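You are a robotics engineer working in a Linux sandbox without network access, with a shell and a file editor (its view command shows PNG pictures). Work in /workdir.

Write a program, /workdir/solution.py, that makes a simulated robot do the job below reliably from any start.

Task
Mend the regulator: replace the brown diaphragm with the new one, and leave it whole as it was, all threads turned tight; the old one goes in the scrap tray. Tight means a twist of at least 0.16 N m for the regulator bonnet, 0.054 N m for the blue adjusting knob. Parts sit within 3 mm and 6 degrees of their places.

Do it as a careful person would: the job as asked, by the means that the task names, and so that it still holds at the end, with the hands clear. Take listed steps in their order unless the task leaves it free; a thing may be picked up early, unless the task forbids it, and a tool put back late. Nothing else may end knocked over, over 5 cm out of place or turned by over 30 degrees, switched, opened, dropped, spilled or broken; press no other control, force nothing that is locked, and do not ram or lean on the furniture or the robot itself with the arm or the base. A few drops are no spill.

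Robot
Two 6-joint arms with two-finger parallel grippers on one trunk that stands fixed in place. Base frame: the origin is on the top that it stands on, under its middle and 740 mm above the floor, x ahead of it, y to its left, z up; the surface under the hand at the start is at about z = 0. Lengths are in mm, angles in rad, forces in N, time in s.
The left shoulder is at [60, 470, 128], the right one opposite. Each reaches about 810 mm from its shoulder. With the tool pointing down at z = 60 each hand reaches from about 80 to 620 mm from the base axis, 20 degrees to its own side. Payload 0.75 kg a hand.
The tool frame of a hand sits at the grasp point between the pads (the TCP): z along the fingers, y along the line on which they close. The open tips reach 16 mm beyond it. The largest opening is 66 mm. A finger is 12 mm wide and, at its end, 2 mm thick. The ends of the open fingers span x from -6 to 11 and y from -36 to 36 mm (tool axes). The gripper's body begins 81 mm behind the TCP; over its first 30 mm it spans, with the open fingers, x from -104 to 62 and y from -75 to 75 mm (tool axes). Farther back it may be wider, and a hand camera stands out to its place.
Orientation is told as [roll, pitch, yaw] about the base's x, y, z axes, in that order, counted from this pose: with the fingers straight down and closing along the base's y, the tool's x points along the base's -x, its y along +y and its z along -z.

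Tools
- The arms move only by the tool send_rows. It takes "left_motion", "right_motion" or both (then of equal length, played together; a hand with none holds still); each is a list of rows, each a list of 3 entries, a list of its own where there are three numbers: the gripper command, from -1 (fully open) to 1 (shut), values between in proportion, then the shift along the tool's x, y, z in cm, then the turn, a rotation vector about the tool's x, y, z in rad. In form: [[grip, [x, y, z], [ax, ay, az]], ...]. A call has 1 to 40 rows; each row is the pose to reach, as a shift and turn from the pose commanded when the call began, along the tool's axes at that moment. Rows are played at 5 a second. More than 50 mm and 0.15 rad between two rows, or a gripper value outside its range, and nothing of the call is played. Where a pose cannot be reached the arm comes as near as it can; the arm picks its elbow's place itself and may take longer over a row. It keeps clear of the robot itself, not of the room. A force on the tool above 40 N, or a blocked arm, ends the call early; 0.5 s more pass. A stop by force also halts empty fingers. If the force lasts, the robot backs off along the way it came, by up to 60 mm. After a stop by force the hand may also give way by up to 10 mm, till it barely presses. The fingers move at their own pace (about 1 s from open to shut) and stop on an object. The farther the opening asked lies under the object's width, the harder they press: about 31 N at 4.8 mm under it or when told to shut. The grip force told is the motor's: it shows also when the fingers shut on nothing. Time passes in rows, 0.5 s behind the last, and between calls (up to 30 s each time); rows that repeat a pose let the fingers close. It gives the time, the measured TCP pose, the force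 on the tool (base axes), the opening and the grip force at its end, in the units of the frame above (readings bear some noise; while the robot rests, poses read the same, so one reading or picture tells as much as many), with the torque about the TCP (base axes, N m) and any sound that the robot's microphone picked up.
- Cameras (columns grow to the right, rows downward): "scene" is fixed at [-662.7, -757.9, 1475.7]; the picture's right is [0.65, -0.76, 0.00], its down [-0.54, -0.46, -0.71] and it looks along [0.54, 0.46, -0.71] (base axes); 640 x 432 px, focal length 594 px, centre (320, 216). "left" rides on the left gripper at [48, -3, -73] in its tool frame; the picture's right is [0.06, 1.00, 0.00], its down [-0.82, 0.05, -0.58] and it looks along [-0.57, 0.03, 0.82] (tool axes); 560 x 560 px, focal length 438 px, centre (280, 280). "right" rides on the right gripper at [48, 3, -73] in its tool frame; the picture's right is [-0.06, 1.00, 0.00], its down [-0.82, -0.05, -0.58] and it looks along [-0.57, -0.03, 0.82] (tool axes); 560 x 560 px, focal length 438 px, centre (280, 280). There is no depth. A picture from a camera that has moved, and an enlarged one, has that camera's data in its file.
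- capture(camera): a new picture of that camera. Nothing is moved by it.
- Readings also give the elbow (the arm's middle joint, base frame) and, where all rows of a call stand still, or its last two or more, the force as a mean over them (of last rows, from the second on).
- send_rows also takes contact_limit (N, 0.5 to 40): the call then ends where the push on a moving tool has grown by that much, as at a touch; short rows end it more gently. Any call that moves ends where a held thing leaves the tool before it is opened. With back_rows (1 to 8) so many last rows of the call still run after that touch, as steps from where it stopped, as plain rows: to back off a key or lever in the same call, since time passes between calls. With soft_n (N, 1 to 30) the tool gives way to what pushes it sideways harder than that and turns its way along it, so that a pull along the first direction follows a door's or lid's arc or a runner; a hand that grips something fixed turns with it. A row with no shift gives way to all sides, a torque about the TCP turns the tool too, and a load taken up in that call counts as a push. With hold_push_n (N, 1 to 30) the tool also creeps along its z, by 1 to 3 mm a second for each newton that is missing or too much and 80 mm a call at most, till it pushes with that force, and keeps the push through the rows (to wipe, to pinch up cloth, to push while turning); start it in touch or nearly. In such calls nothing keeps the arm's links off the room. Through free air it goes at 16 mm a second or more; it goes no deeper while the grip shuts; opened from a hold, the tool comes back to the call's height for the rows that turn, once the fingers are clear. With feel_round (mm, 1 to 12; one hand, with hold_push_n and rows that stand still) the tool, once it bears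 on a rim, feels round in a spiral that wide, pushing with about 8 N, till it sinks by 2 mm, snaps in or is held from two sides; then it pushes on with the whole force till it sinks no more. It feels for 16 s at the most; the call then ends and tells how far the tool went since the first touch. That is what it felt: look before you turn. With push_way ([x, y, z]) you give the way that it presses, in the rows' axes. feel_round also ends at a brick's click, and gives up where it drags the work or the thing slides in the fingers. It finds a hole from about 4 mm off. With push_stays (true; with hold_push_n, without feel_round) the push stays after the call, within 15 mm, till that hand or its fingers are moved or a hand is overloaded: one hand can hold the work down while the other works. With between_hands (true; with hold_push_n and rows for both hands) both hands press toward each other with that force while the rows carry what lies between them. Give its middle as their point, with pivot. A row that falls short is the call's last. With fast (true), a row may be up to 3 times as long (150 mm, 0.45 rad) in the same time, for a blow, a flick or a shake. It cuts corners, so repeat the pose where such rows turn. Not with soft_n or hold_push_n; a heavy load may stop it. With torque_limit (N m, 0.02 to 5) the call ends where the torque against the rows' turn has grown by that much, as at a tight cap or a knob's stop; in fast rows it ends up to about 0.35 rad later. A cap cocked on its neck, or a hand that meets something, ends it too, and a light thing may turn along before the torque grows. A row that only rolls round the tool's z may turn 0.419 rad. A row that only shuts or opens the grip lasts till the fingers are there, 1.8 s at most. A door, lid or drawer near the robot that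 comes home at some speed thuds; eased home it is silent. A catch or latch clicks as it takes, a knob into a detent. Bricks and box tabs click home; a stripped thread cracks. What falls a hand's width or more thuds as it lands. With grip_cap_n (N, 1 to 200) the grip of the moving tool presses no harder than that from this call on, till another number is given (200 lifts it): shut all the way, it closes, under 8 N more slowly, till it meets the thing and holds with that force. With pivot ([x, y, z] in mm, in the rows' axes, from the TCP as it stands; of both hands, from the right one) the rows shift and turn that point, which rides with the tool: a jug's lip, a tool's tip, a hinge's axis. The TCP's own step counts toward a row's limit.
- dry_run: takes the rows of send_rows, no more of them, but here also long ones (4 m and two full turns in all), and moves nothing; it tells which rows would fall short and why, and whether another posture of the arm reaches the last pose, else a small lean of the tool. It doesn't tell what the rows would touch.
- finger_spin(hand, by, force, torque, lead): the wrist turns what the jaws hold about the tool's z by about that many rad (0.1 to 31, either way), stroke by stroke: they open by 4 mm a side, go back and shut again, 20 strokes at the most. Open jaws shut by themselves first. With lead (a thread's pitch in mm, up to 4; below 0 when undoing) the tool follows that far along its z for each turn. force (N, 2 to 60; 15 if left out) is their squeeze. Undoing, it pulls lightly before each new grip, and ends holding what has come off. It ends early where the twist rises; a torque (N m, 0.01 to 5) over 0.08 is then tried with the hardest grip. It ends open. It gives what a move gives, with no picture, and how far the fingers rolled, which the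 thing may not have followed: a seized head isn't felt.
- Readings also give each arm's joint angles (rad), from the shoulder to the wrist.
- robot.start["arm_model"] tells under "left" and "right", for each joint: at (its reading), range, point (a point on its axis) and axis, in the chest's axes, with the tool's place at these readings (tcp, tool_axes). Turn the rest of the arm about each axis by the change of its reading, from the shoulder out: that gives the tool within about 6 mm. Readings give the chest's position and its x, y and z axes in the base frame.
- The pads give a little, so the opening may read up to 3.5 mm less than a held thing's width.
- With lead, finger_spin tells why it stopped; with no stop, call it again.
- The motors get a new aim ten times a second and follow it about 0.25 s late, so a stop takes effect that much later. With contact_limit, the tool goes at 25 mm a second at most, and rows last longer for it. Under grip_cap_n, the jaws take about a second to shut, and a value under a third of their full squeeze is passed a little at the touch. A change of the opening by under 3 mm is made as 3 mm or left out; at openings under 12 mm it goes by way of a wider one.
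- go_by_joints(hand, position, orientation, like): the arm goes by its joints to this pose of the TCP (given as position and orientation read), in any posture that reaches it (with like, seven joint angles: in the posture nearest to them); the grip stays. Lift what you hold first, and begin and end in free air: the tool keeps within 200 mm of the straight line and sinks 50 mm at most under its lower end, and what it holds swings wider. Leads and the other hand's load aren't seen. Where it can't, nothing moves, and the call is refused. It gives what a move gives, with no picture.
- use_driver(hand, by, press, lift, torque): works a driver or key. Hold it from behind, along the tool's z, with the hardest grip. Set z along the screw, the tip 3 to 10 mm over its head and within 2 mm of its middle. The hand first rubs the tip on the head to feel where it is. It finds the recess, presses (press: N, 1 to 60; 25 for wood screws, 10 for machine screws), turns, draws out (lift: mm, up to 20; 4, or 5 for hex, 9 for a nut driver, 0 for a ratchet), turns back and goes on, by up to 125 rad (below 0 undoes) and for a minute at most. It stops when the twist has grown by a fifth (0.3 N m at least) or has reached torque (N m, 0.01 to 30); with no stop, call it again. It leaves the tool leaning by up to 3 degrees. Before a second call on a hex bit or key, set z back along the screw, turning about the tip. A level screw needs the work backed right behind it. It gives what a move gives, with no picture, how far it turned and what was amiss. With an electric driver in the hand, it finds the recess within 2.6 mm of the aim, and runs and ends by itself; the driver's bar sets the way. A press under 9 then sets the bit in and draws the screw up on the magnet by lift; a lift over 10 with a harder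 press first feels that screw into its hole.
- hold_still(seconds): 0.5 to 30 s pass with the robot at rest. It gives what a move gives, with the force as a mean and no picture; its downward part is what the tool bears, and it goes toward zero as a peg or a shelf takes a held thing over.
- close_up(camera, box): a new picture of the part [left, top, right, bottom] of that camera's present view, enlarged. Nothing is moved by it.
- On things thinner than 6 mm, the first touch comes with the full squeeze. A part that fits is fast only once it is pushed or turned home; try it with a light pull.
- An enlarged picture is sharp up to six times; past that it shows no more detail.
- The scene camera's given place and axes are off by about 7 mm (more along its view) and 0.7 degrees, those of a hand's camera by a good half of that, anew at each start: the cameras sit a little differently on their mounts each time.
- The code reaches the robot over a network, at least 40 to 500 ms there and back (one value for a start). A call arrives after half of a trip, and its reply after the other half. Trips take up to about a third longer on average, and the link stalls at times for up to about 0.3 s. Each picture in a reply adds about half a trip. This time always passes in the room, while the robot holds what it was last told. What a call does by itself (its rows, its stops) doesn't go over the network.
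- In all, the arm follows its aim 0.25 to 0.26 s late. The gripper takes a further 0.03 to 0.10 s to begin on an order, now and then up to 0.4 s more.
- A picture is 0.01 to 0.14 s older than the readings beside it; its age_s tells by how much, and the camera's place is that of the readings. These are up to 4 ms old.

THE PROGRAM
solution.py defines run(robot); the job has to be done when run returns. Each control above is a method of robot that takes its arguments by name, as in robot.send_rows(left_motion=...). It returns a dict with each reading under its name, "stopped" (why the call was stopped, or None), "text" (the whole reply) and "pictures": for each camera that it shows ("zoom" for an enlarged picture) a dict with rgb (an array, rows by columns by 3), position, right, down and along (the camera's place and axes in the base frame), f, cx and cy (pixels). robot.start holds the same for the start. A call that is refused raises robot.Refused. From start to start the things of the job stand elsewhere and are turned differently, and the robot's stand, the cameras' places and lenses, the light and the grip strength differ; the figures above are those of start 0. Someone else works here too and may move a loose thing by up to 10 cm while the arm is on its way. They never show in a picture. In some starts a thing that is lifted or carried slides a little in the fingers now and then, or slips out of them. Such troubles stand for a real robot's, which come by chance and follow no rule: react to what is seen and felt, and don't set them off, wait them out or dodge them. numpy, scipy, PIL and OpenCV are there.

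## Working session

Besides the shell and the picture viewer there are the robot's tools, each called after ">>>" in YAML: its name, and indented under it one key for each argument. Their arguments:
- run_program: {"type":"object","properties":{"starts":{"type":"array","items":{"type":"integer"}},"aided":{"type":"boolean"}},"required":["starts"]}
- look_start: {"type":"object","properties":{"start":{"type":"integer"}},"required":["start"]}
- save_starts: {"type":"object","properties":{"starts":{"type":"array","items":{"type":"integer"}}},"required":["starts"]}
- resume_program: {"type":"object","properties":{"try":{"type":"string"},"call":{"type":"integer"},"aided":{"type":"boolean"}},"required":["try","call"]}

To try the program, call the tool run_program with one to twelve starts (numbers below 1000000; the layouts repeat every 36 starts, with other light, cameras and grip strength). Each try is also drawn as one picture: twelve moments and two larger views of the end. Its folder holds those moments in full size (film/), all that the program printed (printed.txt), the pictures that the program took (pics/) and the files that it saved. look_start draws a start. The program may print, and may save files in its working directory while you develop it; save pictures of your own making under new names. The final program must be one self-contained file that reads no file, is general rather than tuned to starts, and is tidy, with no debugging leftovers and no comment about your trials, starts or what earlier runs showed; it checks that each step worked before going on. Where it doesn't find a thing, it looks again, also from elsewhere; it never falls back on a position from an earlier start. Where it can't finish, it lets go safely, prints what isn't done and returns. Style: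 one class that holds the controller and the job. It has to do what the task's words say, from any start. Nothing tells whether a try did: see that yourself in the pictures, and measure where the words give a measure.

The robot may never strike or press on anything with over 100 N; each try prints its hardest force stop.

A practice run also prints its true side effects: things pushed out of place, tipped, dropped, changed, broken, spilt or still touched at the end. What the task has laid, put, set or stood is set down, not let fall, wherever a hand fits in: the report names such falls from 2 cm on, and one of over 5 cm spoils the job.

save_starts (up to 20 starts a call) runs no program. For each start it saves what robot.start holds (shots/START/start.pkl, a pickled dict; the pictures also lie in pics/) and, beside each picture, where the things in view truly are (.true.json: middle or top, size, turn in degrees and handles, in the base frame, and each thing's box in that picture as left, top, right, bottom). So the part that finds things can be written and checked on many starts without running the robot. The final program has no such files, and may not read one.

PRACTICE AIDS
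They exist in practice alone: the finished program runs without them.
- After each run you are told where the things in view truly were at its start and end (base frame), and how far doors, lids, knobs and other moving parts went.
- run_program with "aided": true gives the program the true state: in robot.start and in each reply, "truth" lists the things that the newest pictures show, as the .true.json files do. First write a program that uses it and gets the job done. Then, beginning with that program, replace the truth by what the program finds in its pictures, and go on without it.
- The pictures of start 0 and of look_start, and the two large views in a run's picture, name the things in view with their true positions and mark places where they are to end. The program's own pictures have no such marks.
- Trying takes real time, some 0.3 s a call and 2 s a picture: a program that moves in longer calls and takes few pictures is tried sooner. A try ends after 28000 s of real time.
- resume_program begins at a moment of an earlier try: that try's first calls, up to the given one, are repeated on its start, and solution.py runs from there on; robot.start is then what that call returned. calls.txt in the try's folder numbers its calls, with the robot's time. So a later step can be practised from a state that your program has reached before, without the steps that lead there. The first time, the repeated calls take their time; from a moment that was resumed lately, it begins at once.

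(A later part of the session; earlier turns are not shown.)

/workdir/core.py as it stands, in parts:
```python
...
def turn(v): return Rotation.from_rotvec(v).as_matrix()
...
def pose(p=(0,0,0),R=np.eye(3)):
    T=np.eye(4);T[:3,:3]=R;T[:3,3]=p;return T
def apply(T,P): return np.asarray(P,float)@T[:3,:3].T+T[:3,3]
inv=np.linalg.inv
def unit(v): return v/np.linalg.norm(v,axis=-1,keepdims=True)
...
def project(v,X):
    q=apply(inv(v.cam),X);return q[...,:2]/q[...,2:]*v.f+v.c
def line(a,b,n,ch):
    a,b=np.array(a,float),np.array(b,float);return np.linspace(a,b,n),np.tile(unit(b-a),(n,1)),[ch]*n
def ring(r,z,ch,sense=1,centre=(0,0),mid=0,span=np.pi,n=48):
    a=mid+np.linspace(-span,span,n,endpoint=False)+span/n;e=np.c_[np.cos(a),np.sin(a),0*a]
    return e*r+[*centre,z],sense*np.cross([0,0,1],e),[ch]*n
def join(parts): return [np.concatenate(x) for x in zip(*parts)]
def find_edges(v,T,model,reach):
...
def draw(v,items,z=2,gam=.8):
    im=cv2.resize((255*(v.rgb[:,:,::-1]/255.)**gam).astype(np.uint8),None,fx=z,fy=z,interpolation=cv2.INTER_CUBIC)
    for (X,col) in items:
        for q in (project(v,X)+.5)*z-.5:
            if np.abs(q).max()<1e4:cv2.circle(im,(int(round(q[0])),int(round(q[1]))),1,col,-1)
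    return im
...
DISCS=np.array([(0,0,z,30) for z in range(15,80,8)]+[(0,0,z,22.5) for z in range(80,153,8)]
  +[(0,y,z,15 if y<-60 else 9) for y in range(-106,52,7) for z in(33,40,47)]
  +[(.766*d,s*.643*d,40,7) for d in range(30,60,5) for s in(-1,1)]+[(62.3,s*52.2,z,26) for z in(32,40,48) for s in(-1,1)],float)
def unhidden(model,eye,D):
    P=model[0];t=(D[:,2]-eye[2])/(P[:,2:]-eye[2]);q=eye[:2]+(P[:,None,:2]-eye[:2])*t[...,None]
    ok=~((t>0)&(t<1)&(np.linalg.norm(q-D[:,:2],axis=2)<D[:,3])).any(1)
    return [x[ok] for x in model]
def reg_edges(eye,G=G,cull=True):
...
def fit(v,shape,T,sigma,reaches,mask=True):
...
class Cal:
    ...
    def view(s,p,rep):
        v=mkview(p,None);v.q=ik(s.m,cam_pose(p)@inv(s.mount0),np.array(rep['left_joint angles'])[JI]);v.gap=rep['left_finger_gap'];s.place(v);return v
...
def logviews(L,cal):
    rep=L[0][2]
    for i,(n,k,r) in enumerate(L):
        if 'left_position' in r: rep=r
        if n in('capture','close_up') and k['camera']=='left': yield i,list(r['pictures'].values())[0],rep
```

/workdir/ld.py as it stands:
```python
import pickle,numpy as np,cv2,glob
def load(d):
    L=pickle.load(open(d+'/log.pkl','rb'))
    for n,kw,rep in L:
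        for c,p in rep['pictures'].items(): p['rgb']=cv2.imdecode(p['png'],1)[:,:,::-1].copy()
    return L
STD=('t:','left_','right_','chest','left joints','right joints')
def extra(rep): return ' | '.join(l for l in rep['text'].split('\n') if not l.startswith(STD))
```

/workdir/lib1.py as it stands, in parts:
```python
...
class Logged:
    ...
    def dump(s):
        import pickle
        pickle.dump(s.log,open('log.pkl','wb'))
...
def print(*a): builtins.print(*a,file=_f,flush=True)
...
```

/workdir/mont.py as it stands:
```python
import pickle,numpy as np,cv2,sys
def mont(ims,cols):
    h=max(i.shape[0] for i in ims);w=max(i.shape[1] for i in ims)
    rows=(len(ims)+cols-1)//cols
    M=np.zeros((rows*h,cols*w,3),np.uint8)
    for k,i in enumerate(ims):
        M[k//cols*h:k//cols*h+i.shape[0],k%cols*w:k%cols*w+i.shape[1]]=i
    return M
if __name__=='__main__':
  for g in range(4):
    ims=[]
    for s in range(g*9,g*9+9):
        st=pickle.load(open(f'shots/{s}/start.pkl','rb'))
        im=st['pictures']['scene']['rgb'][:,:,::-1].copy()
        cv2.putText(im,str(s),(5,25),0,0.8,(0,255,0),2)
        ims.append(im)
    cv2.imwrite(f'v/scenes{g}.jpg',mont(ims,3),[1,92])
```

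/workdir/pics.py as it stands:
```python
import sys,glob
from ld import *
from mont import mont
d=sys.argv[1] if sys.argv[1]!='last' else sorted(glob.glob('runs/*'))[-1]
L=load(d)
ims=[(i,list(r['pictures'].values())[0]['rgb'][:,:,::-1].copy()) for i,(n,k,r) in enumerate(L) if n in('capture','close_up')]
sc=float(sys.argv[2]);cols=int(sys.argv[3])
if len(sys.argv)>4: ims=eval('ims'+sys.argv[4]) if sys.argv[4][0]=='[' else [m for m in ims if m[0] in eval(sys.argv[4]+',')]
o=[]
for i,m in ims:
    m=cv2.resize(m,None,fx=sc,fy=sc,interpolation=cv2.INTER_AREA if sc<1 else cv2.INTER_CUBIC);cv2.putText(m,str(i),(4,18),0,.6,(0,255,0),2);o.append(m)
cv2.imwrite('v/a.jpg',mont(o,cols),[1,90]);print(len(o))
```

```bash
cd /workdir && cat cal1.py fing.py geo1.py lay.py; cat solution.py | tail -80
```

```text
from core import *
from ld import load
from mont import mont
import pickle,time
out={}
for s,xy in(('8',(300,270)),('1',(250,70)),('4',(300,120))):
    L=load('runs/005_start'+s);cal=Cal(L[0][2]);PV=list(logviews(L,cal))[:-2]
    old={v['i']:v for v in pickle.load(open('ba3.pkl','rb'))['005_start'+s]}
    reg=pose((*xy,0));t=time.time()
    p=dict(PV[0][1]);p['rgb']=np.mean([x[1]['rgb'] for x in PV],0);v=cal.view(p,PV[0][2])
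    v.cam=pose((0,0,-16))@cal.mount0
    f=fit(v,lambda e:[finger_edges(v.gap)[0]-[0,0,16],*finger_edges(v.gap)[1:]],np.eye(4),[5,5,5,.005,.005,.005],[9,6,3,1.5,.7,.4],mask=False)
    print('fingers',f.pose[:3,3],f.share,np.degrees(rotvec(f.pose[:3,:3])));cal.tips=apply(inv(v.cam),f.pose[:3,3])
    for i,p,rep in PV:
        if i not in old or old[i]['nf']<20:continue
        v=cal.view(p,rep);T=v.cam@inv(pose(old[i]['c']+np.array([*xy,0])*0,old[i]['R']))
        if np.linalg.norm(T[:2,3]-xy)>100: T=T@reg
        f=fit(v,reg_edges,T,[20,20,20,.05,.05,.05],[3,1.5,1,1])
        if f.hits>50: cal.sights.append((v.q,inv(v.cam)@f.pose))
    for tips in(None,cal.tips):
        cal.tips=tips;reg=cal.solve(reg)
        print(s,len(cal.sights),'dq',np.degrees(cal.x[:6]),'mount',cal.x[6:9],np.degrees(cal.x[9:]),'reg',reg[:3,3],np.degrees(rotvec(reg[:3,:3])))
    print(cal.res[:6*len(cal.sights)].reshape(-1,6).std(0)*[.5,.5,.5,.17,.17,.17],time.time()-t)
    out[s]=(cal,reg)
pickle.dump(out,open('cal1.pkl','wb'))
from core import *
from ld import load
from mont import mont
g=lambda L,i:list(L[i][2]['pictures'].values())[0]
M0={'8':(5.5,-.8,-7.3),'1':(-1.2,.7,4.9),'4':(1.2,.3,-.6)}
V=[]
for k,s in enumerate(M0):
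    L=load('runs/005_start'+s);st=L[0][2]
    mount=inv(read_pose(st))@cam_pose(st['pictures']['left'])
    if k==0:print(mount)
    idx=[i for i,l in enumerate(L) if l[0]=='capture' and 'left' in l[2]['pictures']]
    p=dict(g(L,idx[0]));p['rgb']=np.mean([g(L,i)['rgb'] for i in idx[:-2]],0)
    for pp,gap in((p,L[idx[0]-1][2]['left_finger_gap']),(g(L,idx[-2]),L[idx[-2]-1][2]['left_finger_gap']),(g(L,idx[-1]),0.)):
        v=mkview(pp,mount);v.gap=gap;v.k=k;v.mount=mount;V.append(v)
def fmodel(x,gap,inner=True):
    B,B2,A,C,C2=x.reshape(5,3);parts=[]
    for s in(-1,1):
        f=lambda p:np.array([p[0],s*(p[1]+gap/2),p[2]])
        segs=[(B2,B,24)]+([(A,C,10),(C,C2,30)] if inner else [])
        for a,b,n in segs:
            a,b=f(a+(b-a)*.08),f(b+(a-b)*.08)
            parts.append(line(a,b,n,'dark') if s>0 else line(b,a,n,'dark'))
    return join(parts)
x0=np.array([[6.5,1.5,16],[13,13.4,-10],[6,0,16],[-4,0,16],[-22.7,5.5,-40]],float).ravel()
m0=np.array(list(M0.values()),float)
y=np.r_[x0,m0.ravel(),np.zeros(9)]
def cam(v,y): return pose(v.mount[:3,3]+y[15:24].reshape(3,3)[v.k],turn(np.radians(y[24:].reshape(3,3)[v.k]))@v.mount[:3,:3])
for reach in(10,10,8,6,4,3,2,2):
    ms=[]
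    for v in V:
        v.cam=cam(v,y);ms.append(find_edges(v,np.eye(4),fmodel(y[:15],v.gap,v.gap>1),reach))
    def res(y):
        r=[]
        for v,(ok,m,n) in zip(V,ms):
            v.cam=cam(v,y);r.append(((project(v,fmodel(y[:15],v.gap,v.gap>1)[0])-m)*n).sum(1)[ok])
        w=np.array([[.3,.3,10],[.05,.05,3],[.3,1,10],[.3,1,10],[.05,.05,3]]).ravel()
        return np.r_[np.concatenate(r),(y[:15]-x0)*w,(y[15:24]-m0.ravel())*.7,y[24:]*(3 if reach<4 else 30)]
    s=least_squares(res,y,loss='soft_l1',f_scale=max(.4,reach/6));y=s.x
    print(reach,np.median(np.abs(s.fun)),len(s.fun))
print(y[:15].reshape(5,3));print(y[15:24].reshape(3,3));print(y[24:].reshape(3,3))
res(y)
cv2.imwrite('v/a.jpg',mont([draw(v,[(fmodel(y[:15],v.gap,v.gap>1)[0],(0,0,255))],1) for v in V],3),[1,92])
from core import *
from ld import load
from mont import mont
import pickle
C=pickle.load(open('cal1.pkl','rb'));cal,reg=C['8']
ims=[]
for run,ids in(('013_start8',(42,43,61,62)),('018_start8',None)):
    L=load('runs/'+run)
    for i,p,rep in logviews(L,cal):
        if ids is None: print(i,L[i][0],end='; ');continue
        if i not in ids: continue
        v=cal.view(p,rep)
        if L[i][0]=='capture':
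            f=fit(v,reg_edges,reg,[5,5,5,.003,.003,.003],[4,2,1,1]);print(i,f.pose[:3,3]-reg[:3,3],f.hits,f.share,f.sd[:3]);T=f.pose
            ims.append(draw(v,[(apply(T,f.model[0][f.good]),(0,255,0)),(apply(T,f.model[0][~f.good]),(0,0,255))],3)[:750,:1680])
        else:
            ims.append(draw(v,[(apply(T,ring(r,z,'dark')[0]),c) for r,z,c in((23,62,(0,255,0)),(26,62,(255,0,0)))]+[(apply(T,reg_edges(apply(inv(T),v.cam[:3,3]))[0]),(0,0,255))],1.5))
cv2.imwrite('v/a.jpg',np.vstack([ims[0],np.hstack([ims[1],ims[3]])]),[1,92])
import json,pickle,glob,numpy as np,cv2,sys
for s in range(36):
    try: st=pickle.load(open(f'shots/{s}/start.pkl','rb'))
    except: continue
    T={}
    for c in ['scene','left','right']:
        for t in json.load(open(f'shots/{s}/pics/000_{c}.true.json'))['things']:
            T.setdefault(t['name'],t)
    g=lambda n:(T[n].get('centre') or T[n].get('top'))[:3]+[T[n].get('yaw')] if n in T else None
    p=st['pictures']['scene']
    print(s,'bon',g('regulator bonnet'),'new',g('new diaphragm'),'tray',g('scrap tray'),'leaf',g('leaflet'),'L',st['left_position'],'R',st['right_position'],'cam',p['position'],p['f'],p['rgb'].shape, st['arm_model']['left']['point'][0])
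    print('     ',[n for n in T if n not in('regulator bonnet','new diaphragm','scrap tray','leaflet','blue adjusting knob')], T['regulator bonnet']['size'],T['blue adjusting knob']['size'],T['new diaphragm']['size'])
import builtins
def print(*a): builtins.print(*a,file=_f,flush=True)
def tru(a,name):
    r=a.r.capture(camera='scene')
    for t in r['truth']:
        if t['name']==name and 'centre' in t: return np.array(t['centre'])
def zoom(a,box=[160,120,400,360]): a.r.close_up(camera='left',box=box)
import itertools
class Servo(Arm):
    def __init__(s,*a,**k):
        Arm.__init__(s,*a,**k)
        s.mid=np.array([0,-5,0,0,0,0.])/1e3; s.half=np.array([2,10,10,4.5,5.5,2.5])/1e3
        s.hi=s.mid+s.half;s.lo=s.mid-s.half
    qq=property(lambda s:ik(s.m,s.q,s.p,s.R))
    def step(s,dq,moving,pace=.012,**kw):
        q=s.qq;sg=np.sign(dq)*moving
        lag=np.where(sg>0,s.hi,np.where(sg<0,s.lo,.7*(ik(s.m,q,s.cp,s.cR)-q)+.3*(s.hi+s.lo)/2))
        n=int(np.clip(np.ceil(np.abs(dq).max()/pace),1,30))
        cs=[q+lag+dq*moving*(k+1)/n for k in range(n)];rows=[]
        for c in cs:
            p,R=chain(s.m,c)[2:]
            rows.append([s.grip,list(map(float,s.cR.T@(p-s.cp)/10)),list(map(float,Rot.from_matrix(s.cR.T@R).as_rotvec()))])
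        s.last=s.r.send_rows(**{s.side+'_motion':rows},**kw);s.cp,s.cR=p,R
        if s.last['stopped']: s.sync();return
        got=s.qq-q;obs=cs[-1]-s.qq
        up=(sg>0);dn=(sg<0)
        d=np.where(up,obs-s.hi,np.where(dn,obs-s.lo,0))*.7
        s.hi=s.hi+d*np.where(up,1,.4);s.lo=s.lo+d*np.where(dn,1,.4)
        w=np.clip((s.hi-s.lo)/2,.4*s.half,1.8*s.half);m=np.where(up,s.hi-w,s.lo+w)
        s.hi,s.lo=m+w,m-w
        return got
    def err(s,p,R,tip=(0,0,0)):
        A,P,t,Q=chain(s.m,s.qq+s.dq);t=t+Q@tip
        return np.r_[p-t,Rot.from_matrix(R@Q.T).as_rotvec()],np.vstack([np.cross(A,t-P).T,A.T])
    def servo(s,p,yaw=0,tol=.4,ztol=1,atol=.02,n=20,tip=(0,0,0),v=False):
        R=rpy([0,0,yaw]);W=1/np.array([tol,tol,ztol,atol,atol,.06])
        for i in range(n):
            e,J=s.err(np.array(p,float),R,tip);e=e*W;J=J*W[:,None]
            if v:print('    ',i,(e/W)[:3].round(1),np.degrees((e/W)[3:]).round(1))
            if np.hypot(*e[:2])<1 and abs(e[2])<1 and np.hypot(*e[3:5])<1 and abs(e[5])<1:break
            best=None
            for mv in itertools.product((0,1),repeat=6):
                mv=np.array(mv,bool)
                if not mv.any():continue
                dq=np.zeros(6);dq[mv]=np.linalg.lstsq(J[:,mv],e,rcond=None)[0]
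                c=((J@dq-e)**2).sum()+((J[:,mv]**2).sum(0)*(.0013**2+(.05*dq[mv])**2)).sum()
                if best is None or c<best[0]:best=c,dq,mv
            got=s.step(best[1],best[2])
            if v:print('         want',(best[1]*1e3).round(1),'got',(got*1e3).round(1),'hi',(s.hi*1e3).round(0),'lo',(s.lo*1e3).round(0))
        s.show('servo %d'%i);return i
    def sink(s,d,tip=(0,0,0),**kw):
        e,J=s.err(np.zeros(3),np.eye(3),tip);dq=np.zeros(6);dq[1]=-d/J[2,1]
        s.step(dq,dq!=0,pace=.005,**kw);e2=s.err(np.zeros(3),np.eye(3),tip)[0]
        print('  sink',d,'moved',(e-e2)[:3].round(1),'model',(J@dq)[:3].round(1));s.show()

def inhand(a,name):
    r=a.look();p,R=a.true()
    t=[t for t in r['truth'] if t['name']==name][0]
    o=R.T@(np.array(t['centre'])-p);print('inhand',o.round(1));return o
def run(robot):
    robot=Logged(robot)
    a=Servo(robot,[1.28,0.13,0.32,-2.77,-0.77,0.53])
    def view(c,z,yaw,pitch=0,back=0,zm=[120,0,440,320]):
        R=Rot.from_euler('z',yaw).as_matrix()@Rot.from_euler('y',-pitch).as_matrix()@R0
        p=np.array([*c,z])-R[:,2]*back
        a.raw(*a.toread(p,R),hold=3);a.look();zoom(a,zm)
    try:
        a.grip=-1;a.move([300,270,150])
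        for z in(135,185):
            for yaw in np.linspace(-3.2,2.0,7)[::1 if z<150 else -1]:
                view((300,270),z,yaw)
        a.move([300,270,185])
        view((300,270),60,0,.5,70);view((300,270),60,0,.8,70)
        a.move([300,270,185]);a.move([201,329,150])
        for yaw in(-1.5,0,1.2): view((201,329),60,yaw)
        a.move([201,329,150]);view((201,329),25,-.9,.5,50)
        a.move([201,329,150]);a.move([206,198,150])
        for yaw in(-1.5,0,1.2): view((206,198),125,yaw)
        a.move([206,198,170]);view((206,198),60,-.8,.6,80)
    finally: robot.dump()
```

```bash
cd /workdir && python3 pics.py runs/023_start8 0.7 4 "25,28,31,34,37,40,43,47,50,65,73,80" && python3 -c "
from ld import *
L=load('runs/023_start8')
print([(i,n) for i,(n,k,r) in enumerate(L) if n in('capture','close_up')])
p=L[25][2]['pictures']['zoom'];print(p['rgb'].shape,p['f'],p['cx'],p['cy'])
"
```

```text
12
[(3, 'capture'), (4, 'close_up'), (6, 'capture'), (7, 'close_up'), (9, 'capture'), (10, 'close_up'), (12, 'capture'), (13, 'close_up'), (15, 'capture'), (16, 'close_up'), (18, 'capture'), (19, 'close_up'), (21, 'capture'), (22, 'close_up'), (24, 'capture'), (25, 'close_up'), (27, 'capture'), (28, 'close_up'), (30, 'capture'), (31, 'close_up'), (33, 'capture'), (34, 'close_up'), (36, 'capture'), (37, 'close_up'), (39, 'capture'), (40, 'close_up'), (42, 'capture'), (43, 'close_up'), (46, 'capture'), (47, 'close_up'), (49, 'capture'), (50, 'close_up'), (54, 'capture'), (55, 'close_up'), (57, 'capture'), (58, 'close_up'), (60, 'capture'), (61, 'close_up'), (64, 'capture'), (65, 'close_up'), (69, 'capture'), (70, 'close_up'), (72, 'capture'), (73, 'close_up'), (75, 'capture'), (76, 'close_up'), (79, 'capture'), (80, 'close_up')]
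(560, 560, 3) 766.2 280.0 490.0
```

View /workdir/v/a.jpg

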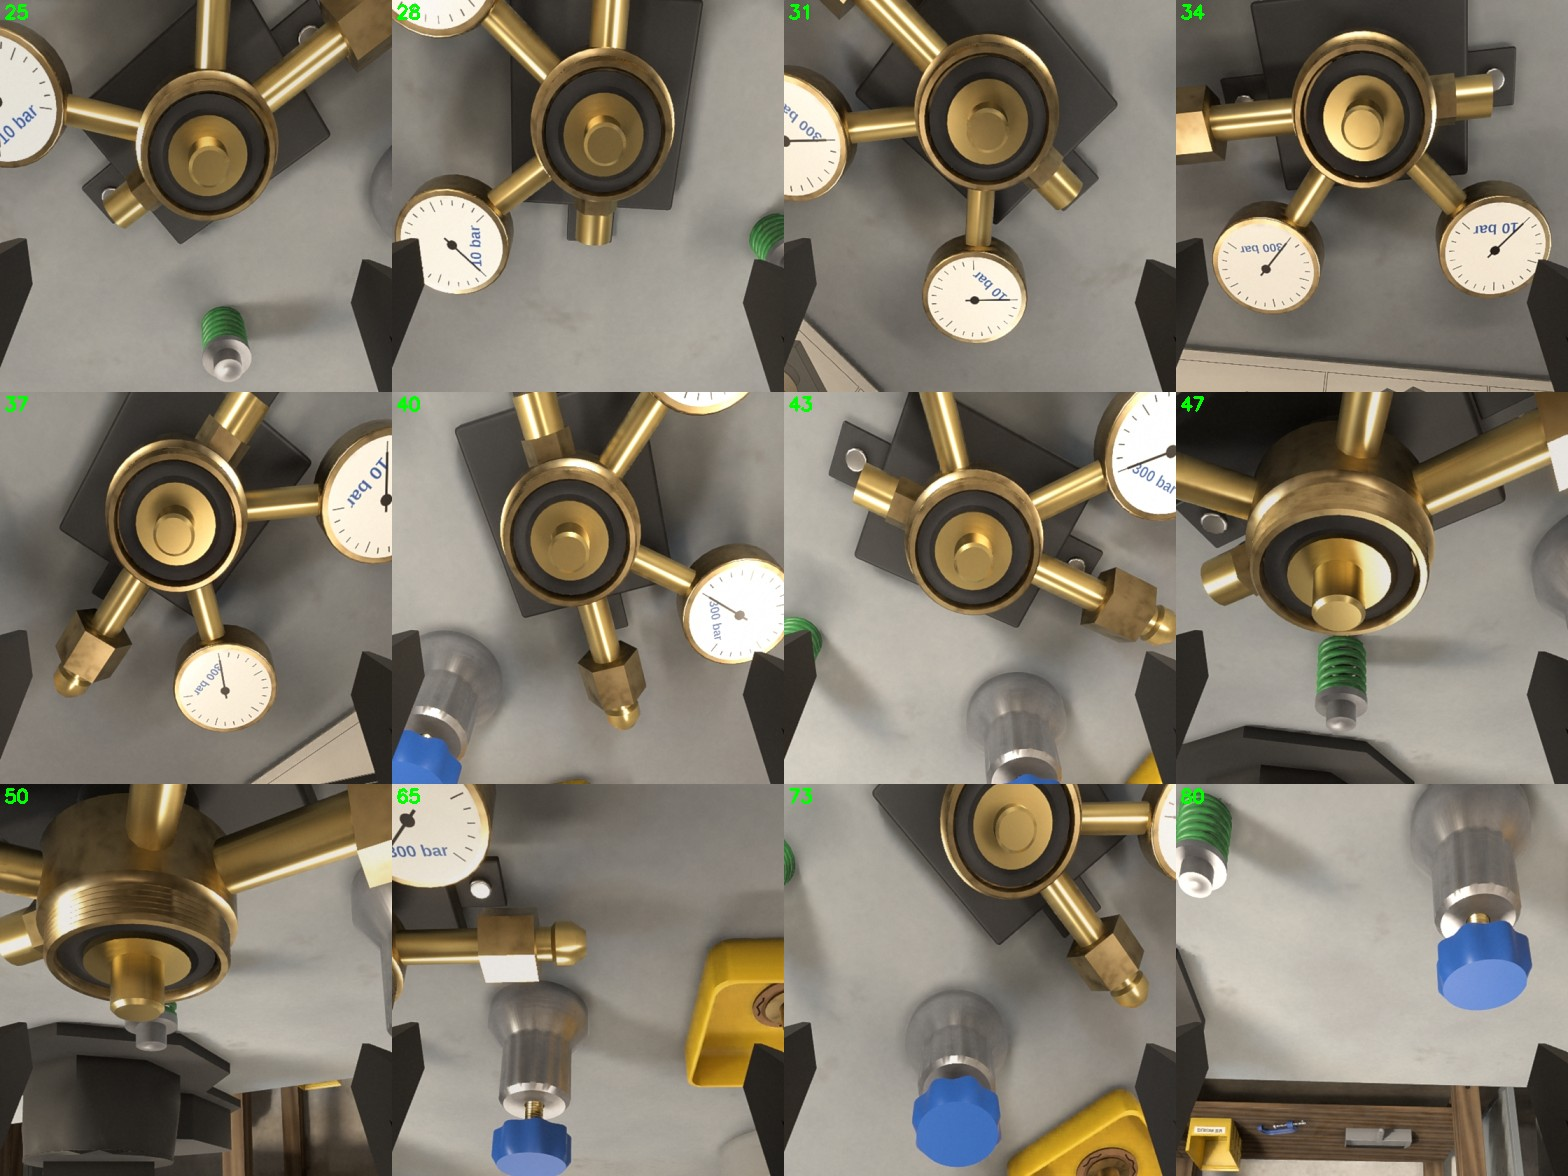

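```bash
cd /workdir && cat > geo2.py <<'E'
from core import *
from ld import load
from mont import mont
import pickle
C=pickle.load(open('cal1.pkl','rb'));cal,reg=C['8']
L=load('runs/023_start8');V=[]
for i,p,rep in logviews(L,cal):
    if i>50 or i in range(6,23):continue
    v=cal.view(p,rep);v.i=i
    if L[i][0]=='capture':
        f=fit(v,reg_edges,reg,[5,5,5,.01,.01,.01],[4,2,1,1]);print(i,f.pose[:3,3]-reg[:3,3],f.hits,f.share,f.sd[:3]);T=f.pose
    v.T=T;V.append(v)
pickle.dump(V,open('geo2.pkl','wb'))
ims=[]
for v in V:
    if v.i in(34,43):
        ims.append(draw(v,[(apply(v.T,reg_edges(apply(inv(v.T),v.cam[:3,3]))[0]),(0,0,255))]+[(apply(v.T,ring(r,z,'dark')[0]),c) for r,z,c in((23,62,(0,255,0)),(26,62,(255,0,0)),(15.5,61,(0,255,255)))],3,.6)[:1000])
cv2.imwrite('v/a.jpg',np.vstack(ims),[1,92])
E
python3 geo2.py
```

```text
3 [-0.76 -0.57 -0.11] 82 0.9111111111111111 [0.06 0.1  0.22]
24 [-0.72 -0.42 -0.22] 89 1.0 [0.09 0.11 0.27]
27 [-0.73 -0.38 -0.31] 60 0.9375 [0.11 0.38 0.39]
30 [-0.73 -0.18  0.03] 92 0.92 [0.1  0.09 0.23]
33 [-0.33  0.28 -0.21] 96 0.9696969696969697 [0.13 0.08 0.25]
36 [ 0.03 -0.23 -0.23] 91 0.978494623655914 [0.09 0.1  0.22]
39 [-0.01 -0.57 -0.12] 67 0.8933333333333333 [0.1  0.14 0.29]
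42 [-0.3  -0.78 -0.37] 85 0.9550561797752809 [0.1  0.09 0.3 ]
46 [-1.22 -0.35 -0.08] 26 0.896551724137931 [0.42 0.91 1.43]
49 [-1.   -1.33  0.51] 21 0.84 [0.65 0.9  0.98]
```

View /workdir/v/a.jpg

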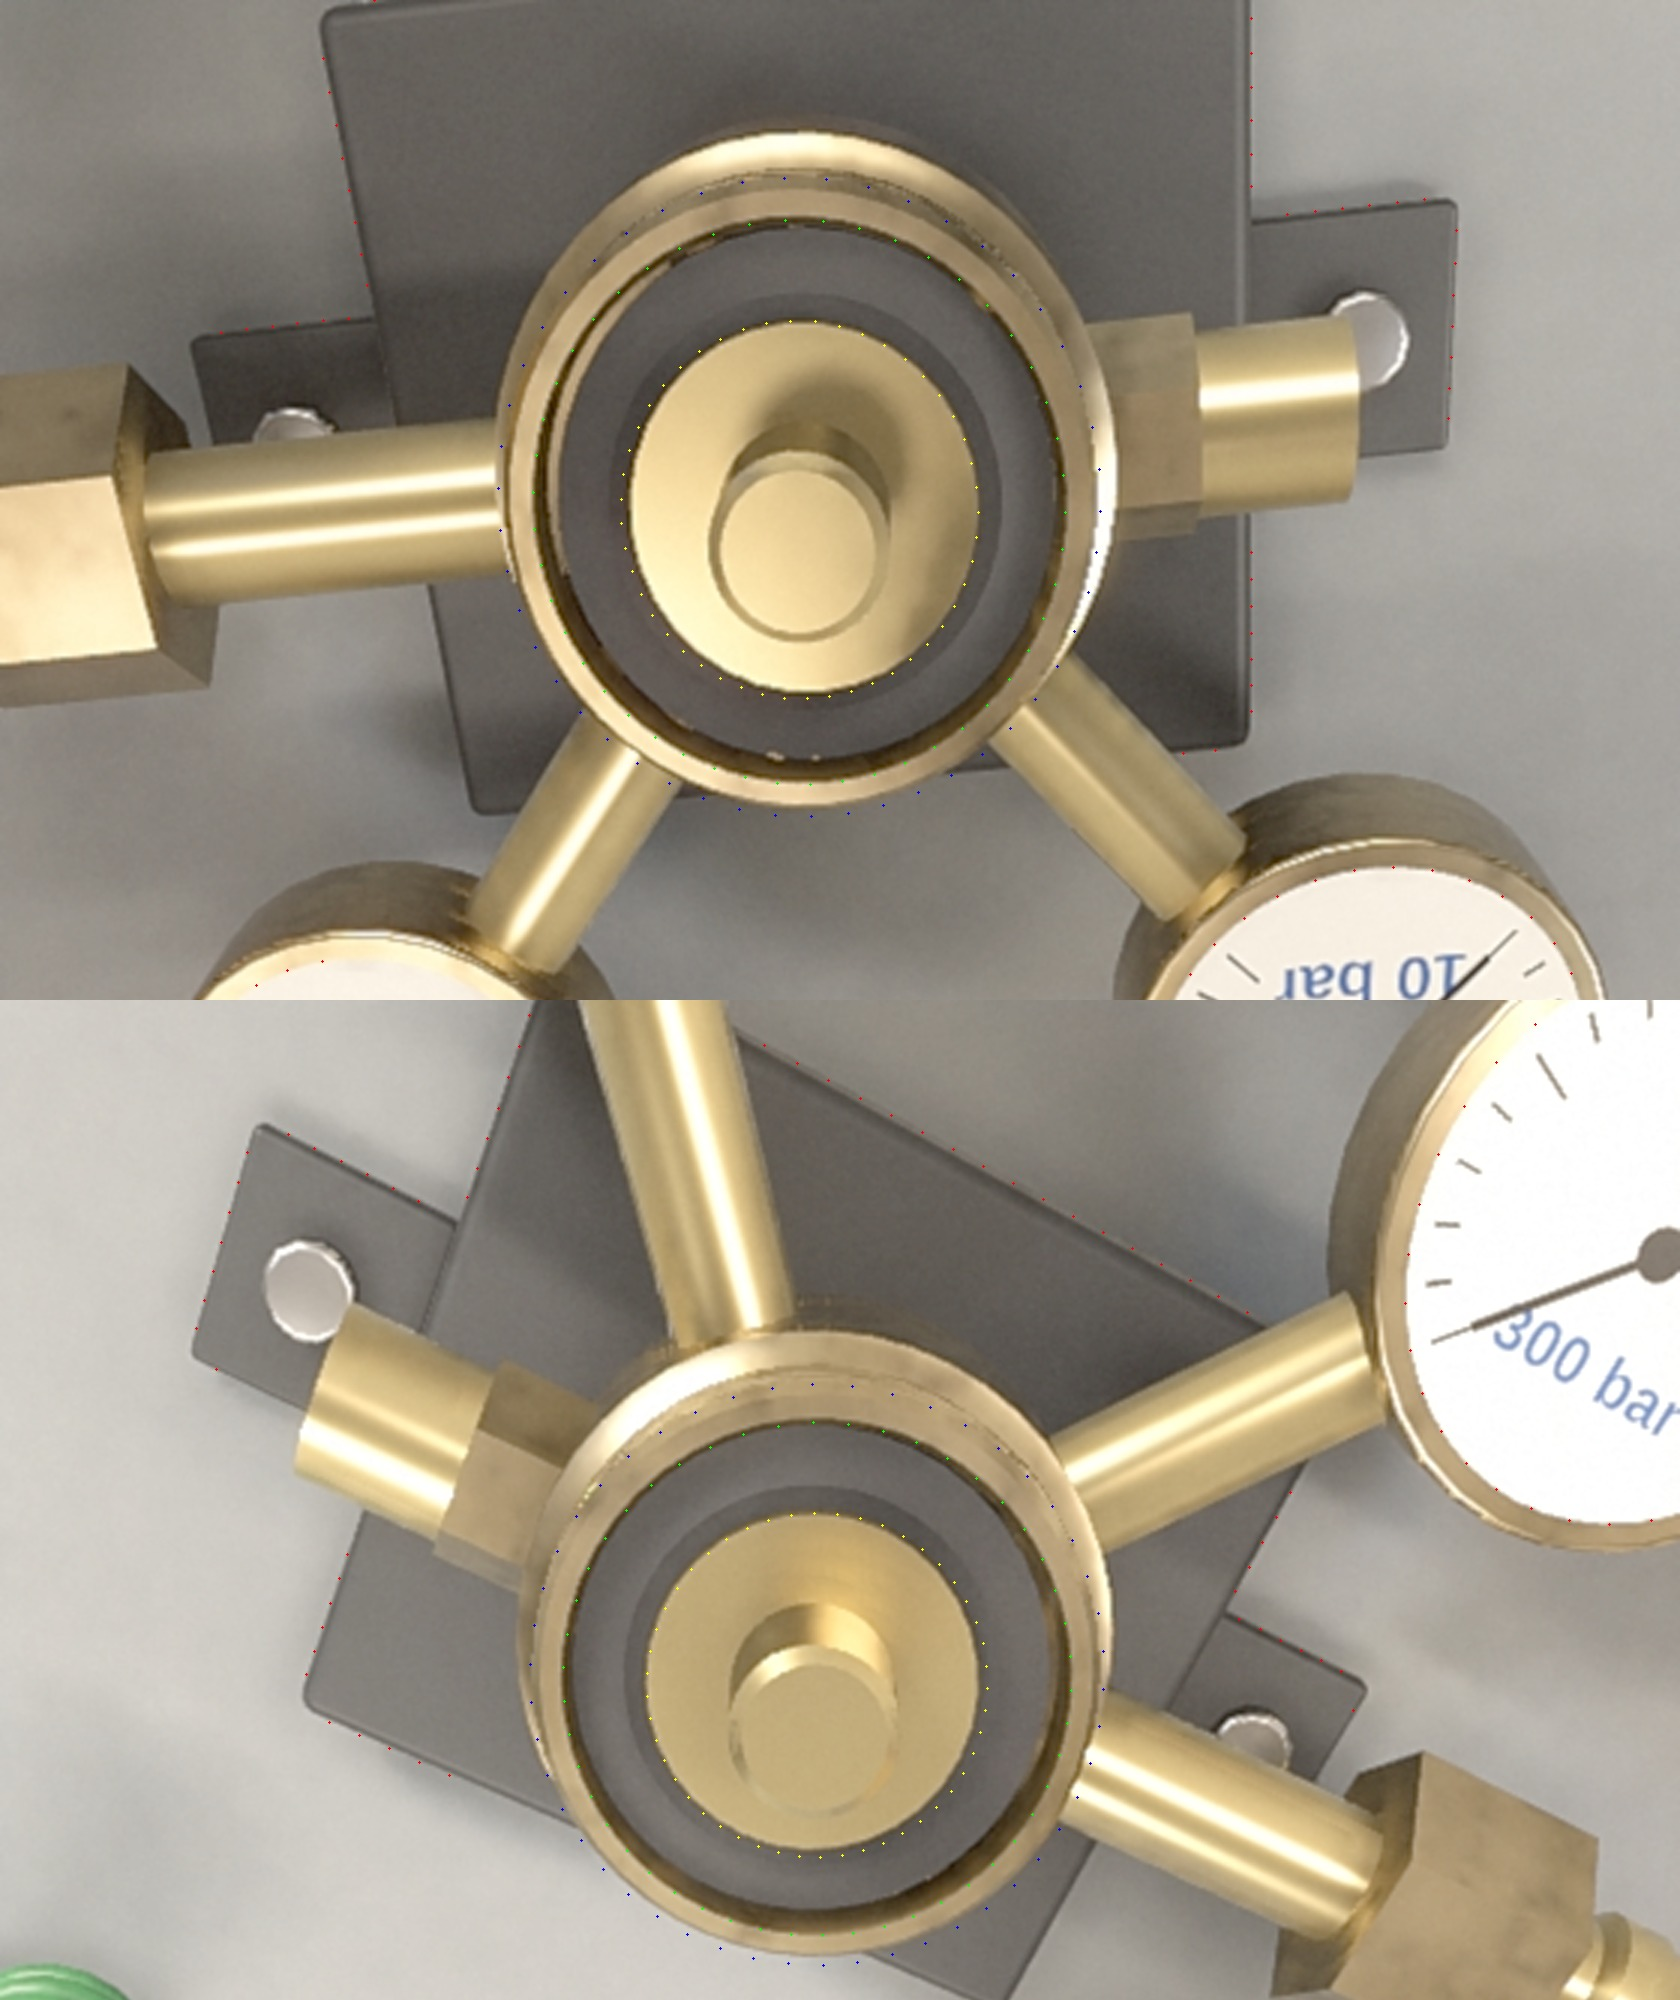

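```bash
cd /workdir && cat > geo3.py <<'E'
from core import *
from mont import mont
import pickle
V=pickle.load(open('geo2.pkl','rb'))
G=dict(gx=62.3,gy=52.2,gz=50.4,gr=22.2,px=40,py=45,pz=10,pb=1.,tx=12,ty=67.1,tz=2,tb=.5,rr=23,rz=62,dr=15.2,dz=61,dx=0,dy=0,ro=25,roz=62)
SD=dict(gx=2,gy=2,gz=2,gr=2,px=.02,py=.02,pz=.05,pb=1.,tx=1,ty=1,tz=1,tb=1,rr=1,rz=2,dr=2,dz=2,dx=1,dy=1,ro=2,roz=2)
def model(eye,G):
    parts=[ring(G['gr'],G['gz'],'white',centre=(G['gx'],s*G['gy']),n=36) for s in(-1,1)]
    def side(a,b,top,n,bev):
        a,b=np.array([*a,0.]),np.array([*b,0.]);out=np.cross(unit(b-a),[0,0,1]);d=(eye-a)@out
        nn=unit(out*eye[2]-np.array([0,0,d]))
        o=-out*bev+[0,0,bev if d>0 else top-bev]+nn*bev
        parts.append(line(a+o,b+o,n,'dark'))
    px,py,tx,ty=G['px'],G['py'],G['tx'],G['ty']
    for s in(-1,1):
        for a,b,top,n,bv in(((px,-41),(px,41),G['pz'],24,'pb'),((36,py),(16,py),G['pz'],8,'pb'),((-16,py),(-36,py),G['pz'],8,'pb'),((tx,50),(tx,64),G['tz'],6,'tb'),((-tx,64),(-tx,50),G['tz'],6,'tb'),((9,ty),(-9,ty),G['tz'],7,'tb')):
            side(np.multiply(a,s),np.multiply(b,s),top,n,G[bv])
    n0=sum(len(p[0]) for p in parts)
    az=np.arctan2(eye[1],eye[0])
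    parts+=[ring(G['rr'],G['rz'],'dark',mid=az,span=1.6,n=30),ring(G['rr'],G['rz'],'dark',mid=az+np.pi,span=1,n=20),ring(G['dr'],G['dz'],'dark',-1,centre=(G['dx'],G['dy']),mid=az,span=2.2),ring(G['ro'],G['roz'],'yellow',mid=az+np.pi,span=1,n=20)]
    return join(parts),n0
K=list(G);y=np.r_[[G[k] for k in K],np.zeros(6*len(V)//2)];y0=y.copy()
def T(y,j): x=y[len(K)+6*(j//2):][:6];T=V[j].T;return pose(T[:3,3]+x[:3],turn(x[3:]/100)@T[:3,:3])
for reach in(1.5,1,.7):
    M=[]
    for j,v in enumerate(V):
        eye=apply(inv(v.T),v.cam[:3,3]);m,n0=model(eye,dict(zip(K,y)));px=v.f/np.linalg.norm(eye)
        ok,e,n=find_edges(v,T(y,j),m,max(2,round(reach*px)))
        keep=unhidden([m[0],np.arange(len(m[0]))],eye,DISCS[~((DISCS[:,2]>62)&(DISCS[:,0]==0))])[1];vis=np.zeros(len(ok),bool);vis[keep]=1;vis[n0:]=1
        u=project(v,apply(T(y,j),m[0])).astype(int).clip(0,559);ok&=vis&~v.mask[u[:,1],u[:,0]]
        M.append((eye,ok,e,n))
    def res(y):
        g=dict(zip(K,y))
        r=[((project(v,apply(T(y,j),model(eye,g)[0][0]))-e)*n).sum(1)[ok] for j,(v,(eye,ok,e,n)) in enumerate(zip(V,M))]
        return np.r_[np.concatenate(r)/.4,(y-y0)[:len(K)]/[SD[k] for k in K],y[len(K):]/2]
    o=least_squares(res,y,loss='soft_l1',max_nfev=12);y=o.x
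    print(np.median(np.abs(o.fun))*.4,{k:round(float(a),2) for k,a in zip(K,y)})
print(y[len(K):].reshape(-1,6))
print([(T(y,j)[:3,3]).round(2) for j in range(0,len(V),2)])
E
python3 geo3.py
```

```text
0.14282020265461842 {'gx': 62.13, 'gy': 52.13, 'gz': 50.19, 'gr': 22.1, 'px': 39.97, 'py': 45.02, 'pz': 10.12, 'pb': 1.3, 'tx': 11.84, 'ty': 67.15, 'tz': -0.47, 'tb': -2.63, 'rr': 23.08, 'rz': 60.68, 'dr': 15.12, 'dz': 59.59, 'dx': -0.07, 'dy': 0.43, 'ro': 25.94, 'roz': 59.52}
0.13654262792874938 {'gx': 62.17, 'gy': 52.16, 'gz': 49.95, 'gr': 22.12, 'px': 39.98, 'py': 45.03, 'pz': 10.0, 'pb': 1.36, 'tx': 11.89, 'ty': 67.11, 'tz': -0.01, 'tb': -2.21, 'rr': 23.1, 'rz': 60.4, 'dr': 15.14, 'dz': 59.32, 'dx': -0.07, 'dy': 0.43, 'ro': 25.96, 'roz': 59.36}
0.13408695937545778 {'gx': 62.17, 'gy': 52.17, 'gz': 49.92, 'gr': 22.12, 'px': 39.98, 'py': 45.03, 'pz': 10.0, 'pb': 1.37, 'tx': 11.92, 'ty': 67.1, 'tz': 0.28, 'tb': -1.95, 'rr': 23.11, 'rz': 60.37, 'dr': 15.15, 'dz': 59.32, 'dx': -0.07, 'dy': 0.43, 'ro': 25.93, 'roz': 59.41}
[[-0.01 -0.01  0.82  0.11  0.16 -0.07]
 [-0.05 -0.02  0.66 -0.12  0.13 -0.08]
 [ 0.02 -0.03  0.82 -0.06  0.14 -0.04]
 [ 0.06  0.02  0.78 -0.01 -0.14 -0.05]
 [ 0.11 -0.03  0.64  0.02 -0.18  0.02]
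 [ 0.03  0.03  0.88  0.07 -0.03  0.11]
 [ 0.03  0.12  0.9   0.21  0.13  0.02]
 [-0.04 -0.08  0.67 -0.25  0.02  0.13]
 [ 0.3  -0.45  0.98 -0.27 -0.19 -0.17]
 [-1.    0.97  0.41  0.27  0.97 -0.58]]
[array([305.2 , 275.3 ,   0.93]), array([305.19, 275.45,   0.66]), array([305.26, 275.48,   0.72]), array([305.29, 275.72,   1.02]), array([305.75, 276.13,   0.64]), array([306.03, 275.69,   0.86]), array([305.99, 275.44,   0.99]), array([305.62, 275.02,   0.51]), array([305.05, 275.09,   1.11]), array([303.97, 275.53,   1.13])]
```

```bash
cd /workdir && python3 - <<'E'
s=open('geo3.py').read()
s=s.replace("o=-out*bev+[0,0,bev if d>0 else top-bev]+nn*bev","o=-out*bev+[0,0,bev if d>0 else top-bev]+nn*bev\n        if top is G['tz']: o=np.array([0,0,bev if d>0 else top])")
open('geo3.py','w').write(s)
E
python3 geo3.py
```

```text
0.1421258773349012 {'gx': 62.17, 'gy': 52.15, 'gz': 50.14, 'gr': 22.11, 'px': 39.99, 'py': 45.04, 'pz': 10.22, 'pb': 1.47, 'tx': 11.92, 'ty': 67.27, 'tz': 1.36, 'tb': -1.79, 'rr': 23.08, 'rz': 60.69, 'dr': 15.13, 'dz': 59.6, 'dx': -0.07, 'dy': 0.43, 'ro': 25.96, 'roz': 59.5}
0.13407318112777378 {'gx': 62.16, 'gy': 52.15, 'gz': 49.07, 'gr': 22.11, 'px': 39.99, 'py': 45.04, 'pz': 9.99, 'pb': 2.43, 'tx': 11.93, 'ty': 67.15, 'tz': 0.79, 'tb': -2.43, 'rr': 23.1, 'rz': 59.55, 'dr': 15.14, 'dz': 58.47, 'dx': -0.07, 'dy': 0.44, 'ro': 25.95, 'roz': 58.5}
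0.1305491523002078 {'gx': 62.14, 'gy': 52.14, 'gz': 48.84, 'gr': 22.1, 'px': 39.99, 'py': 45.04, 'pz': 9.99, 'pb': 2.72, 'tx': 11.94, 'ty': 67.15, 'tz': 0.52, 'tb': -2.48, 'rr': 23.09, 'rz': 59.31, 'dr': 15.13, 'dz': 58.26, 'dx': -0.07, 'dy': 0.43, 'ro': 25.91, 'roz': 58.36}
[[ 0.01 -0.01  1.98  0.14  0.17 -0.06]
 [ 0.02 -0.03  1.89 -0.1   0.07 -0.09]
 [ 0.02 -0.05  2.03 -0.05  0.15 -0.03]
 [ 0.06  0.01  1.97  0.01 -0.17 -0.04]
 [ 0.06 -0.02  1.87  0.01 -0.16  0.02]
 [ 0.03  0.07  2.08  0.09 -0.05  0.11]
 [ 0.04  0.22  2.17  0.28  0.14 -0.02]
 [ 0.04 -0.07  1.9  -0.27 -0.04  0.14]
 [ 0.28 -0.51  2.11 -0.32 -0.06 -0.02]
 [-0.95  0.87  1.53  0.22  1.05 -0.37]]
[array([305.22, 275.3 ,   2.08]), array([305.27, 275.44,   1.88]), array([305.26, 275.45,   1.93]), array([305.29, 275.72,   2.21]), array([305.7 , 276.14,   1.87]), array([306.03, 275.73,   2.06]), array([306.  , 275.54,   2.26]), array([305.7 , 275.03,   1.74]), array([305.04, 275.02,   2.25]), array([304.02, 275.43,   2.24])]
```

```bash
cd /workdir && python3 - <<'E'
s=open('geo3.py').read()
s=s.replace("pz=10,pb=1.,tx=12,ty=67.1,tz=2,tb=.5","pz=12,pb=1.5,tx=12,ty=67.1,tz=3,tb=0,zb=0").replace("px=.02,py=.02,pz=.05,pb=1.","px=.02,py=.02,pz=1,pb=.02,zb=2").replace("rr=1,rz=2","rr=1,rz=.02").replace("gz=50.4","gz=51.4")
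s=s.replace("[0,0,bev if d>0 else top-bev]+nn","[0,0,bev+G['zb'] if d>0 else top-bev]+nn").replace("y[len(K):]/2]","y[len(K):]/5]").replace("max_nfev=12","max_nfev=25")
open('geo3.py','w').write(s)
E
python3 geo3.py
```

```text
0.13601983133361872 {'gx': 62.04, 'gy': 52.05, 'gz': 51.46, 'gr': 22.07, 'px': 39.97, 'py': 45.02, 'pz': 11.35, 'pb': 1.5, 'tx': 11.91, 'ty': 67.18, 'tz': 2.62, 'tb': -0.39, 'zb': 4.3, 'rr': 23.04, 'rz': 62.0, 'dr': 15.1, 'dz': 60.92, 'dx': -0.07, 'dy': 0.43, 'ro': 25.9, 'roz': 60.83}
0.1302394737173777 {'gx': 62.06, 'gy': 52.07, 'gz': 51.5, 'gr': 22.08, 'px': 39.98, 'py': 45.02, 'pz': 11.51, 'pb': 1.5, 'tx': 11.92, 'ty': 67.09, 'tz': 3.16, 'tb': 0.11, 'zb': 6.1, 'rr': 23.06, 'rz': 62.0, 'dr': 15.11, 'dz': 60.92, 'dx': -0.07, 'dy': 0.43, 'ro': 25.92, 'roz': 60.91}
0.1281935181415785 {'gx': 62.07, 'gy': 52.08, 'gz': 51.51, 'gr': 22.08, 'px': 39.98, 'py': 45.02, 'pz': 11.56, 'pb': 1.5, 'tx': 11.93, 'ty': 67.09, 'tz': 3.19, 'tb': 0.27, 'zb': 6.12, 'rr': 23.06, 'rz': 62.0, 'dr': 15.12, 'dz': 60.94, 'dx': -0.08, 'dy': 0.43, 'ro': 25.9, 'roz': 61.01}
[[ 0.04 -0.03 -0.53  0.19  0.2  -0.06]
 [ 0.09 -0.05 -0.55 -0.09  0.05 -0.09]
 [ 0.03 -0.07 -0.48 -0.    0.16 -0.03]
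 [ 0.05 -0.01 -0.52  0.03 -0.21 -0.04]
 [ 0.03 -0.02 -0.6  -0.   -0.18  0.02]
 [ 0.02  0.12 -0.37  0.07 -0.08  0.11]
 [ 0.06  0.3  -0.25  0.29  0.16 -0.04]
 [ 0.14 -0.05 -0.52 -0.3  -0.1   0.16]
 [ 0.44 -0.55 -0.47 -0.28 -0.14 -0.02]
 [-0.86  0.87 -1.08  0.34  1.07 -0.44]]
[array([305.25, 275.28,  -0.42]), array([305.34, 275.42,  -0.56]), array([305.27, 275.44,  -0.58]), array([305.28, 275.7 ,  -0.28]), array([305.67, 276.15,  -0.6 ]), array([306.02, 275.78,  -0.39]), array([306.02, 275.62,  -0.16]), array([305.8 , 275.06,  -0.68]), array([305.19, 274.99,  -0.34]), array([304.11, 275.43,  -0.36])]
```

```bash
cd /workdir && python3 -c "
from ld import *
for r in('012','013','018','019'):
  L=load('runs/%s_start8'%r)
  print(r,[(i,n[:2]) for i,(n,k,r) in enumerate(L) if n in('capture','close_up') and k['camera']=='left'])
"; python3 pics.py runs/019_start8 0.55 5; cp v/a.jpg v/b.jpg; python3 pics.py runs/018_start8 0.55 5
```

```text
012 [(5, 'ca'), (9, 'ca'), (12, 'ca'), (16, 'ca'), (20, 'ca'), (22, 'ca'), (26, 'ca'), (28, 'ca'), (30, 'ca'), (32, 'ca'), (36, 'ca'), (37, 'cl'), (39, 'ca'), (40, 'cl')]
013 [(4, 'ca'), (9, 'ca'), (11, 'ca'), (15, 'ca'), (18, 'ca'), (20, 'ca'), (29, 'ca'), (33, 'ca'), (35, 'ca'), (37, 'ca'), (39, 'ca'), (42, 'ca'), (43, 'cl'), (53, 'ca'), (55, 'ca'), (59, 'ca'), (61, 'ca'), (62, 'cl'), (65, 'ca'), (68, 'ca'), (70, 'ca'), (72, 'ca'), (75, 'ca'), (81, 'ca'), (82, 'cl'), (89, 'ca'), (91, 'ca'), (93, 'ca'), (103, 'ca'), (106, 'ca'), (107, 'cl')]
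018 [(4, 'ca'), (10, 'ca'), (13, 'ca'), (17, 'ca'), (18, 'cl'), (20, 'ca'), (22, 'ca'), (24, 'ca'), (25, 'cl'), (27, 'ca'), (29, 'ca'), (30, 'cl'), (36, 'ca'), (40, 'ca'), (42, 'ca'), (48, 'ca'), (51, 'ca'), (53, 'ca'), (56, 'ca'), (57, 'cl'), (59, 'ca'), (60, 'cl'), (64, 'ca'), (65, 'cl'), (72, 'ca'), (73, 'cl'), (75, 'ca'), (77, 'ca'), (78, 'cl')]
019 [(6, 'ca'), (17, 'ca'), (19, 'ca'), (21, 'ca'), (26, 'ca'), (32, 'ca'), (36, 'ca'), (39, 'ca'), (41, 'ca'), (43, 'ca'), (45, 'ca'), (48, 'ca'), (51, 'ca'), (53, 'ca'), (55, 'ca'), (57, 'ca'), (59, 'ca'), (61, 'ca'), (63, 'ca'), (65, 'ca'), (67, 'ca'), (69, 'ca')]
22
29
```

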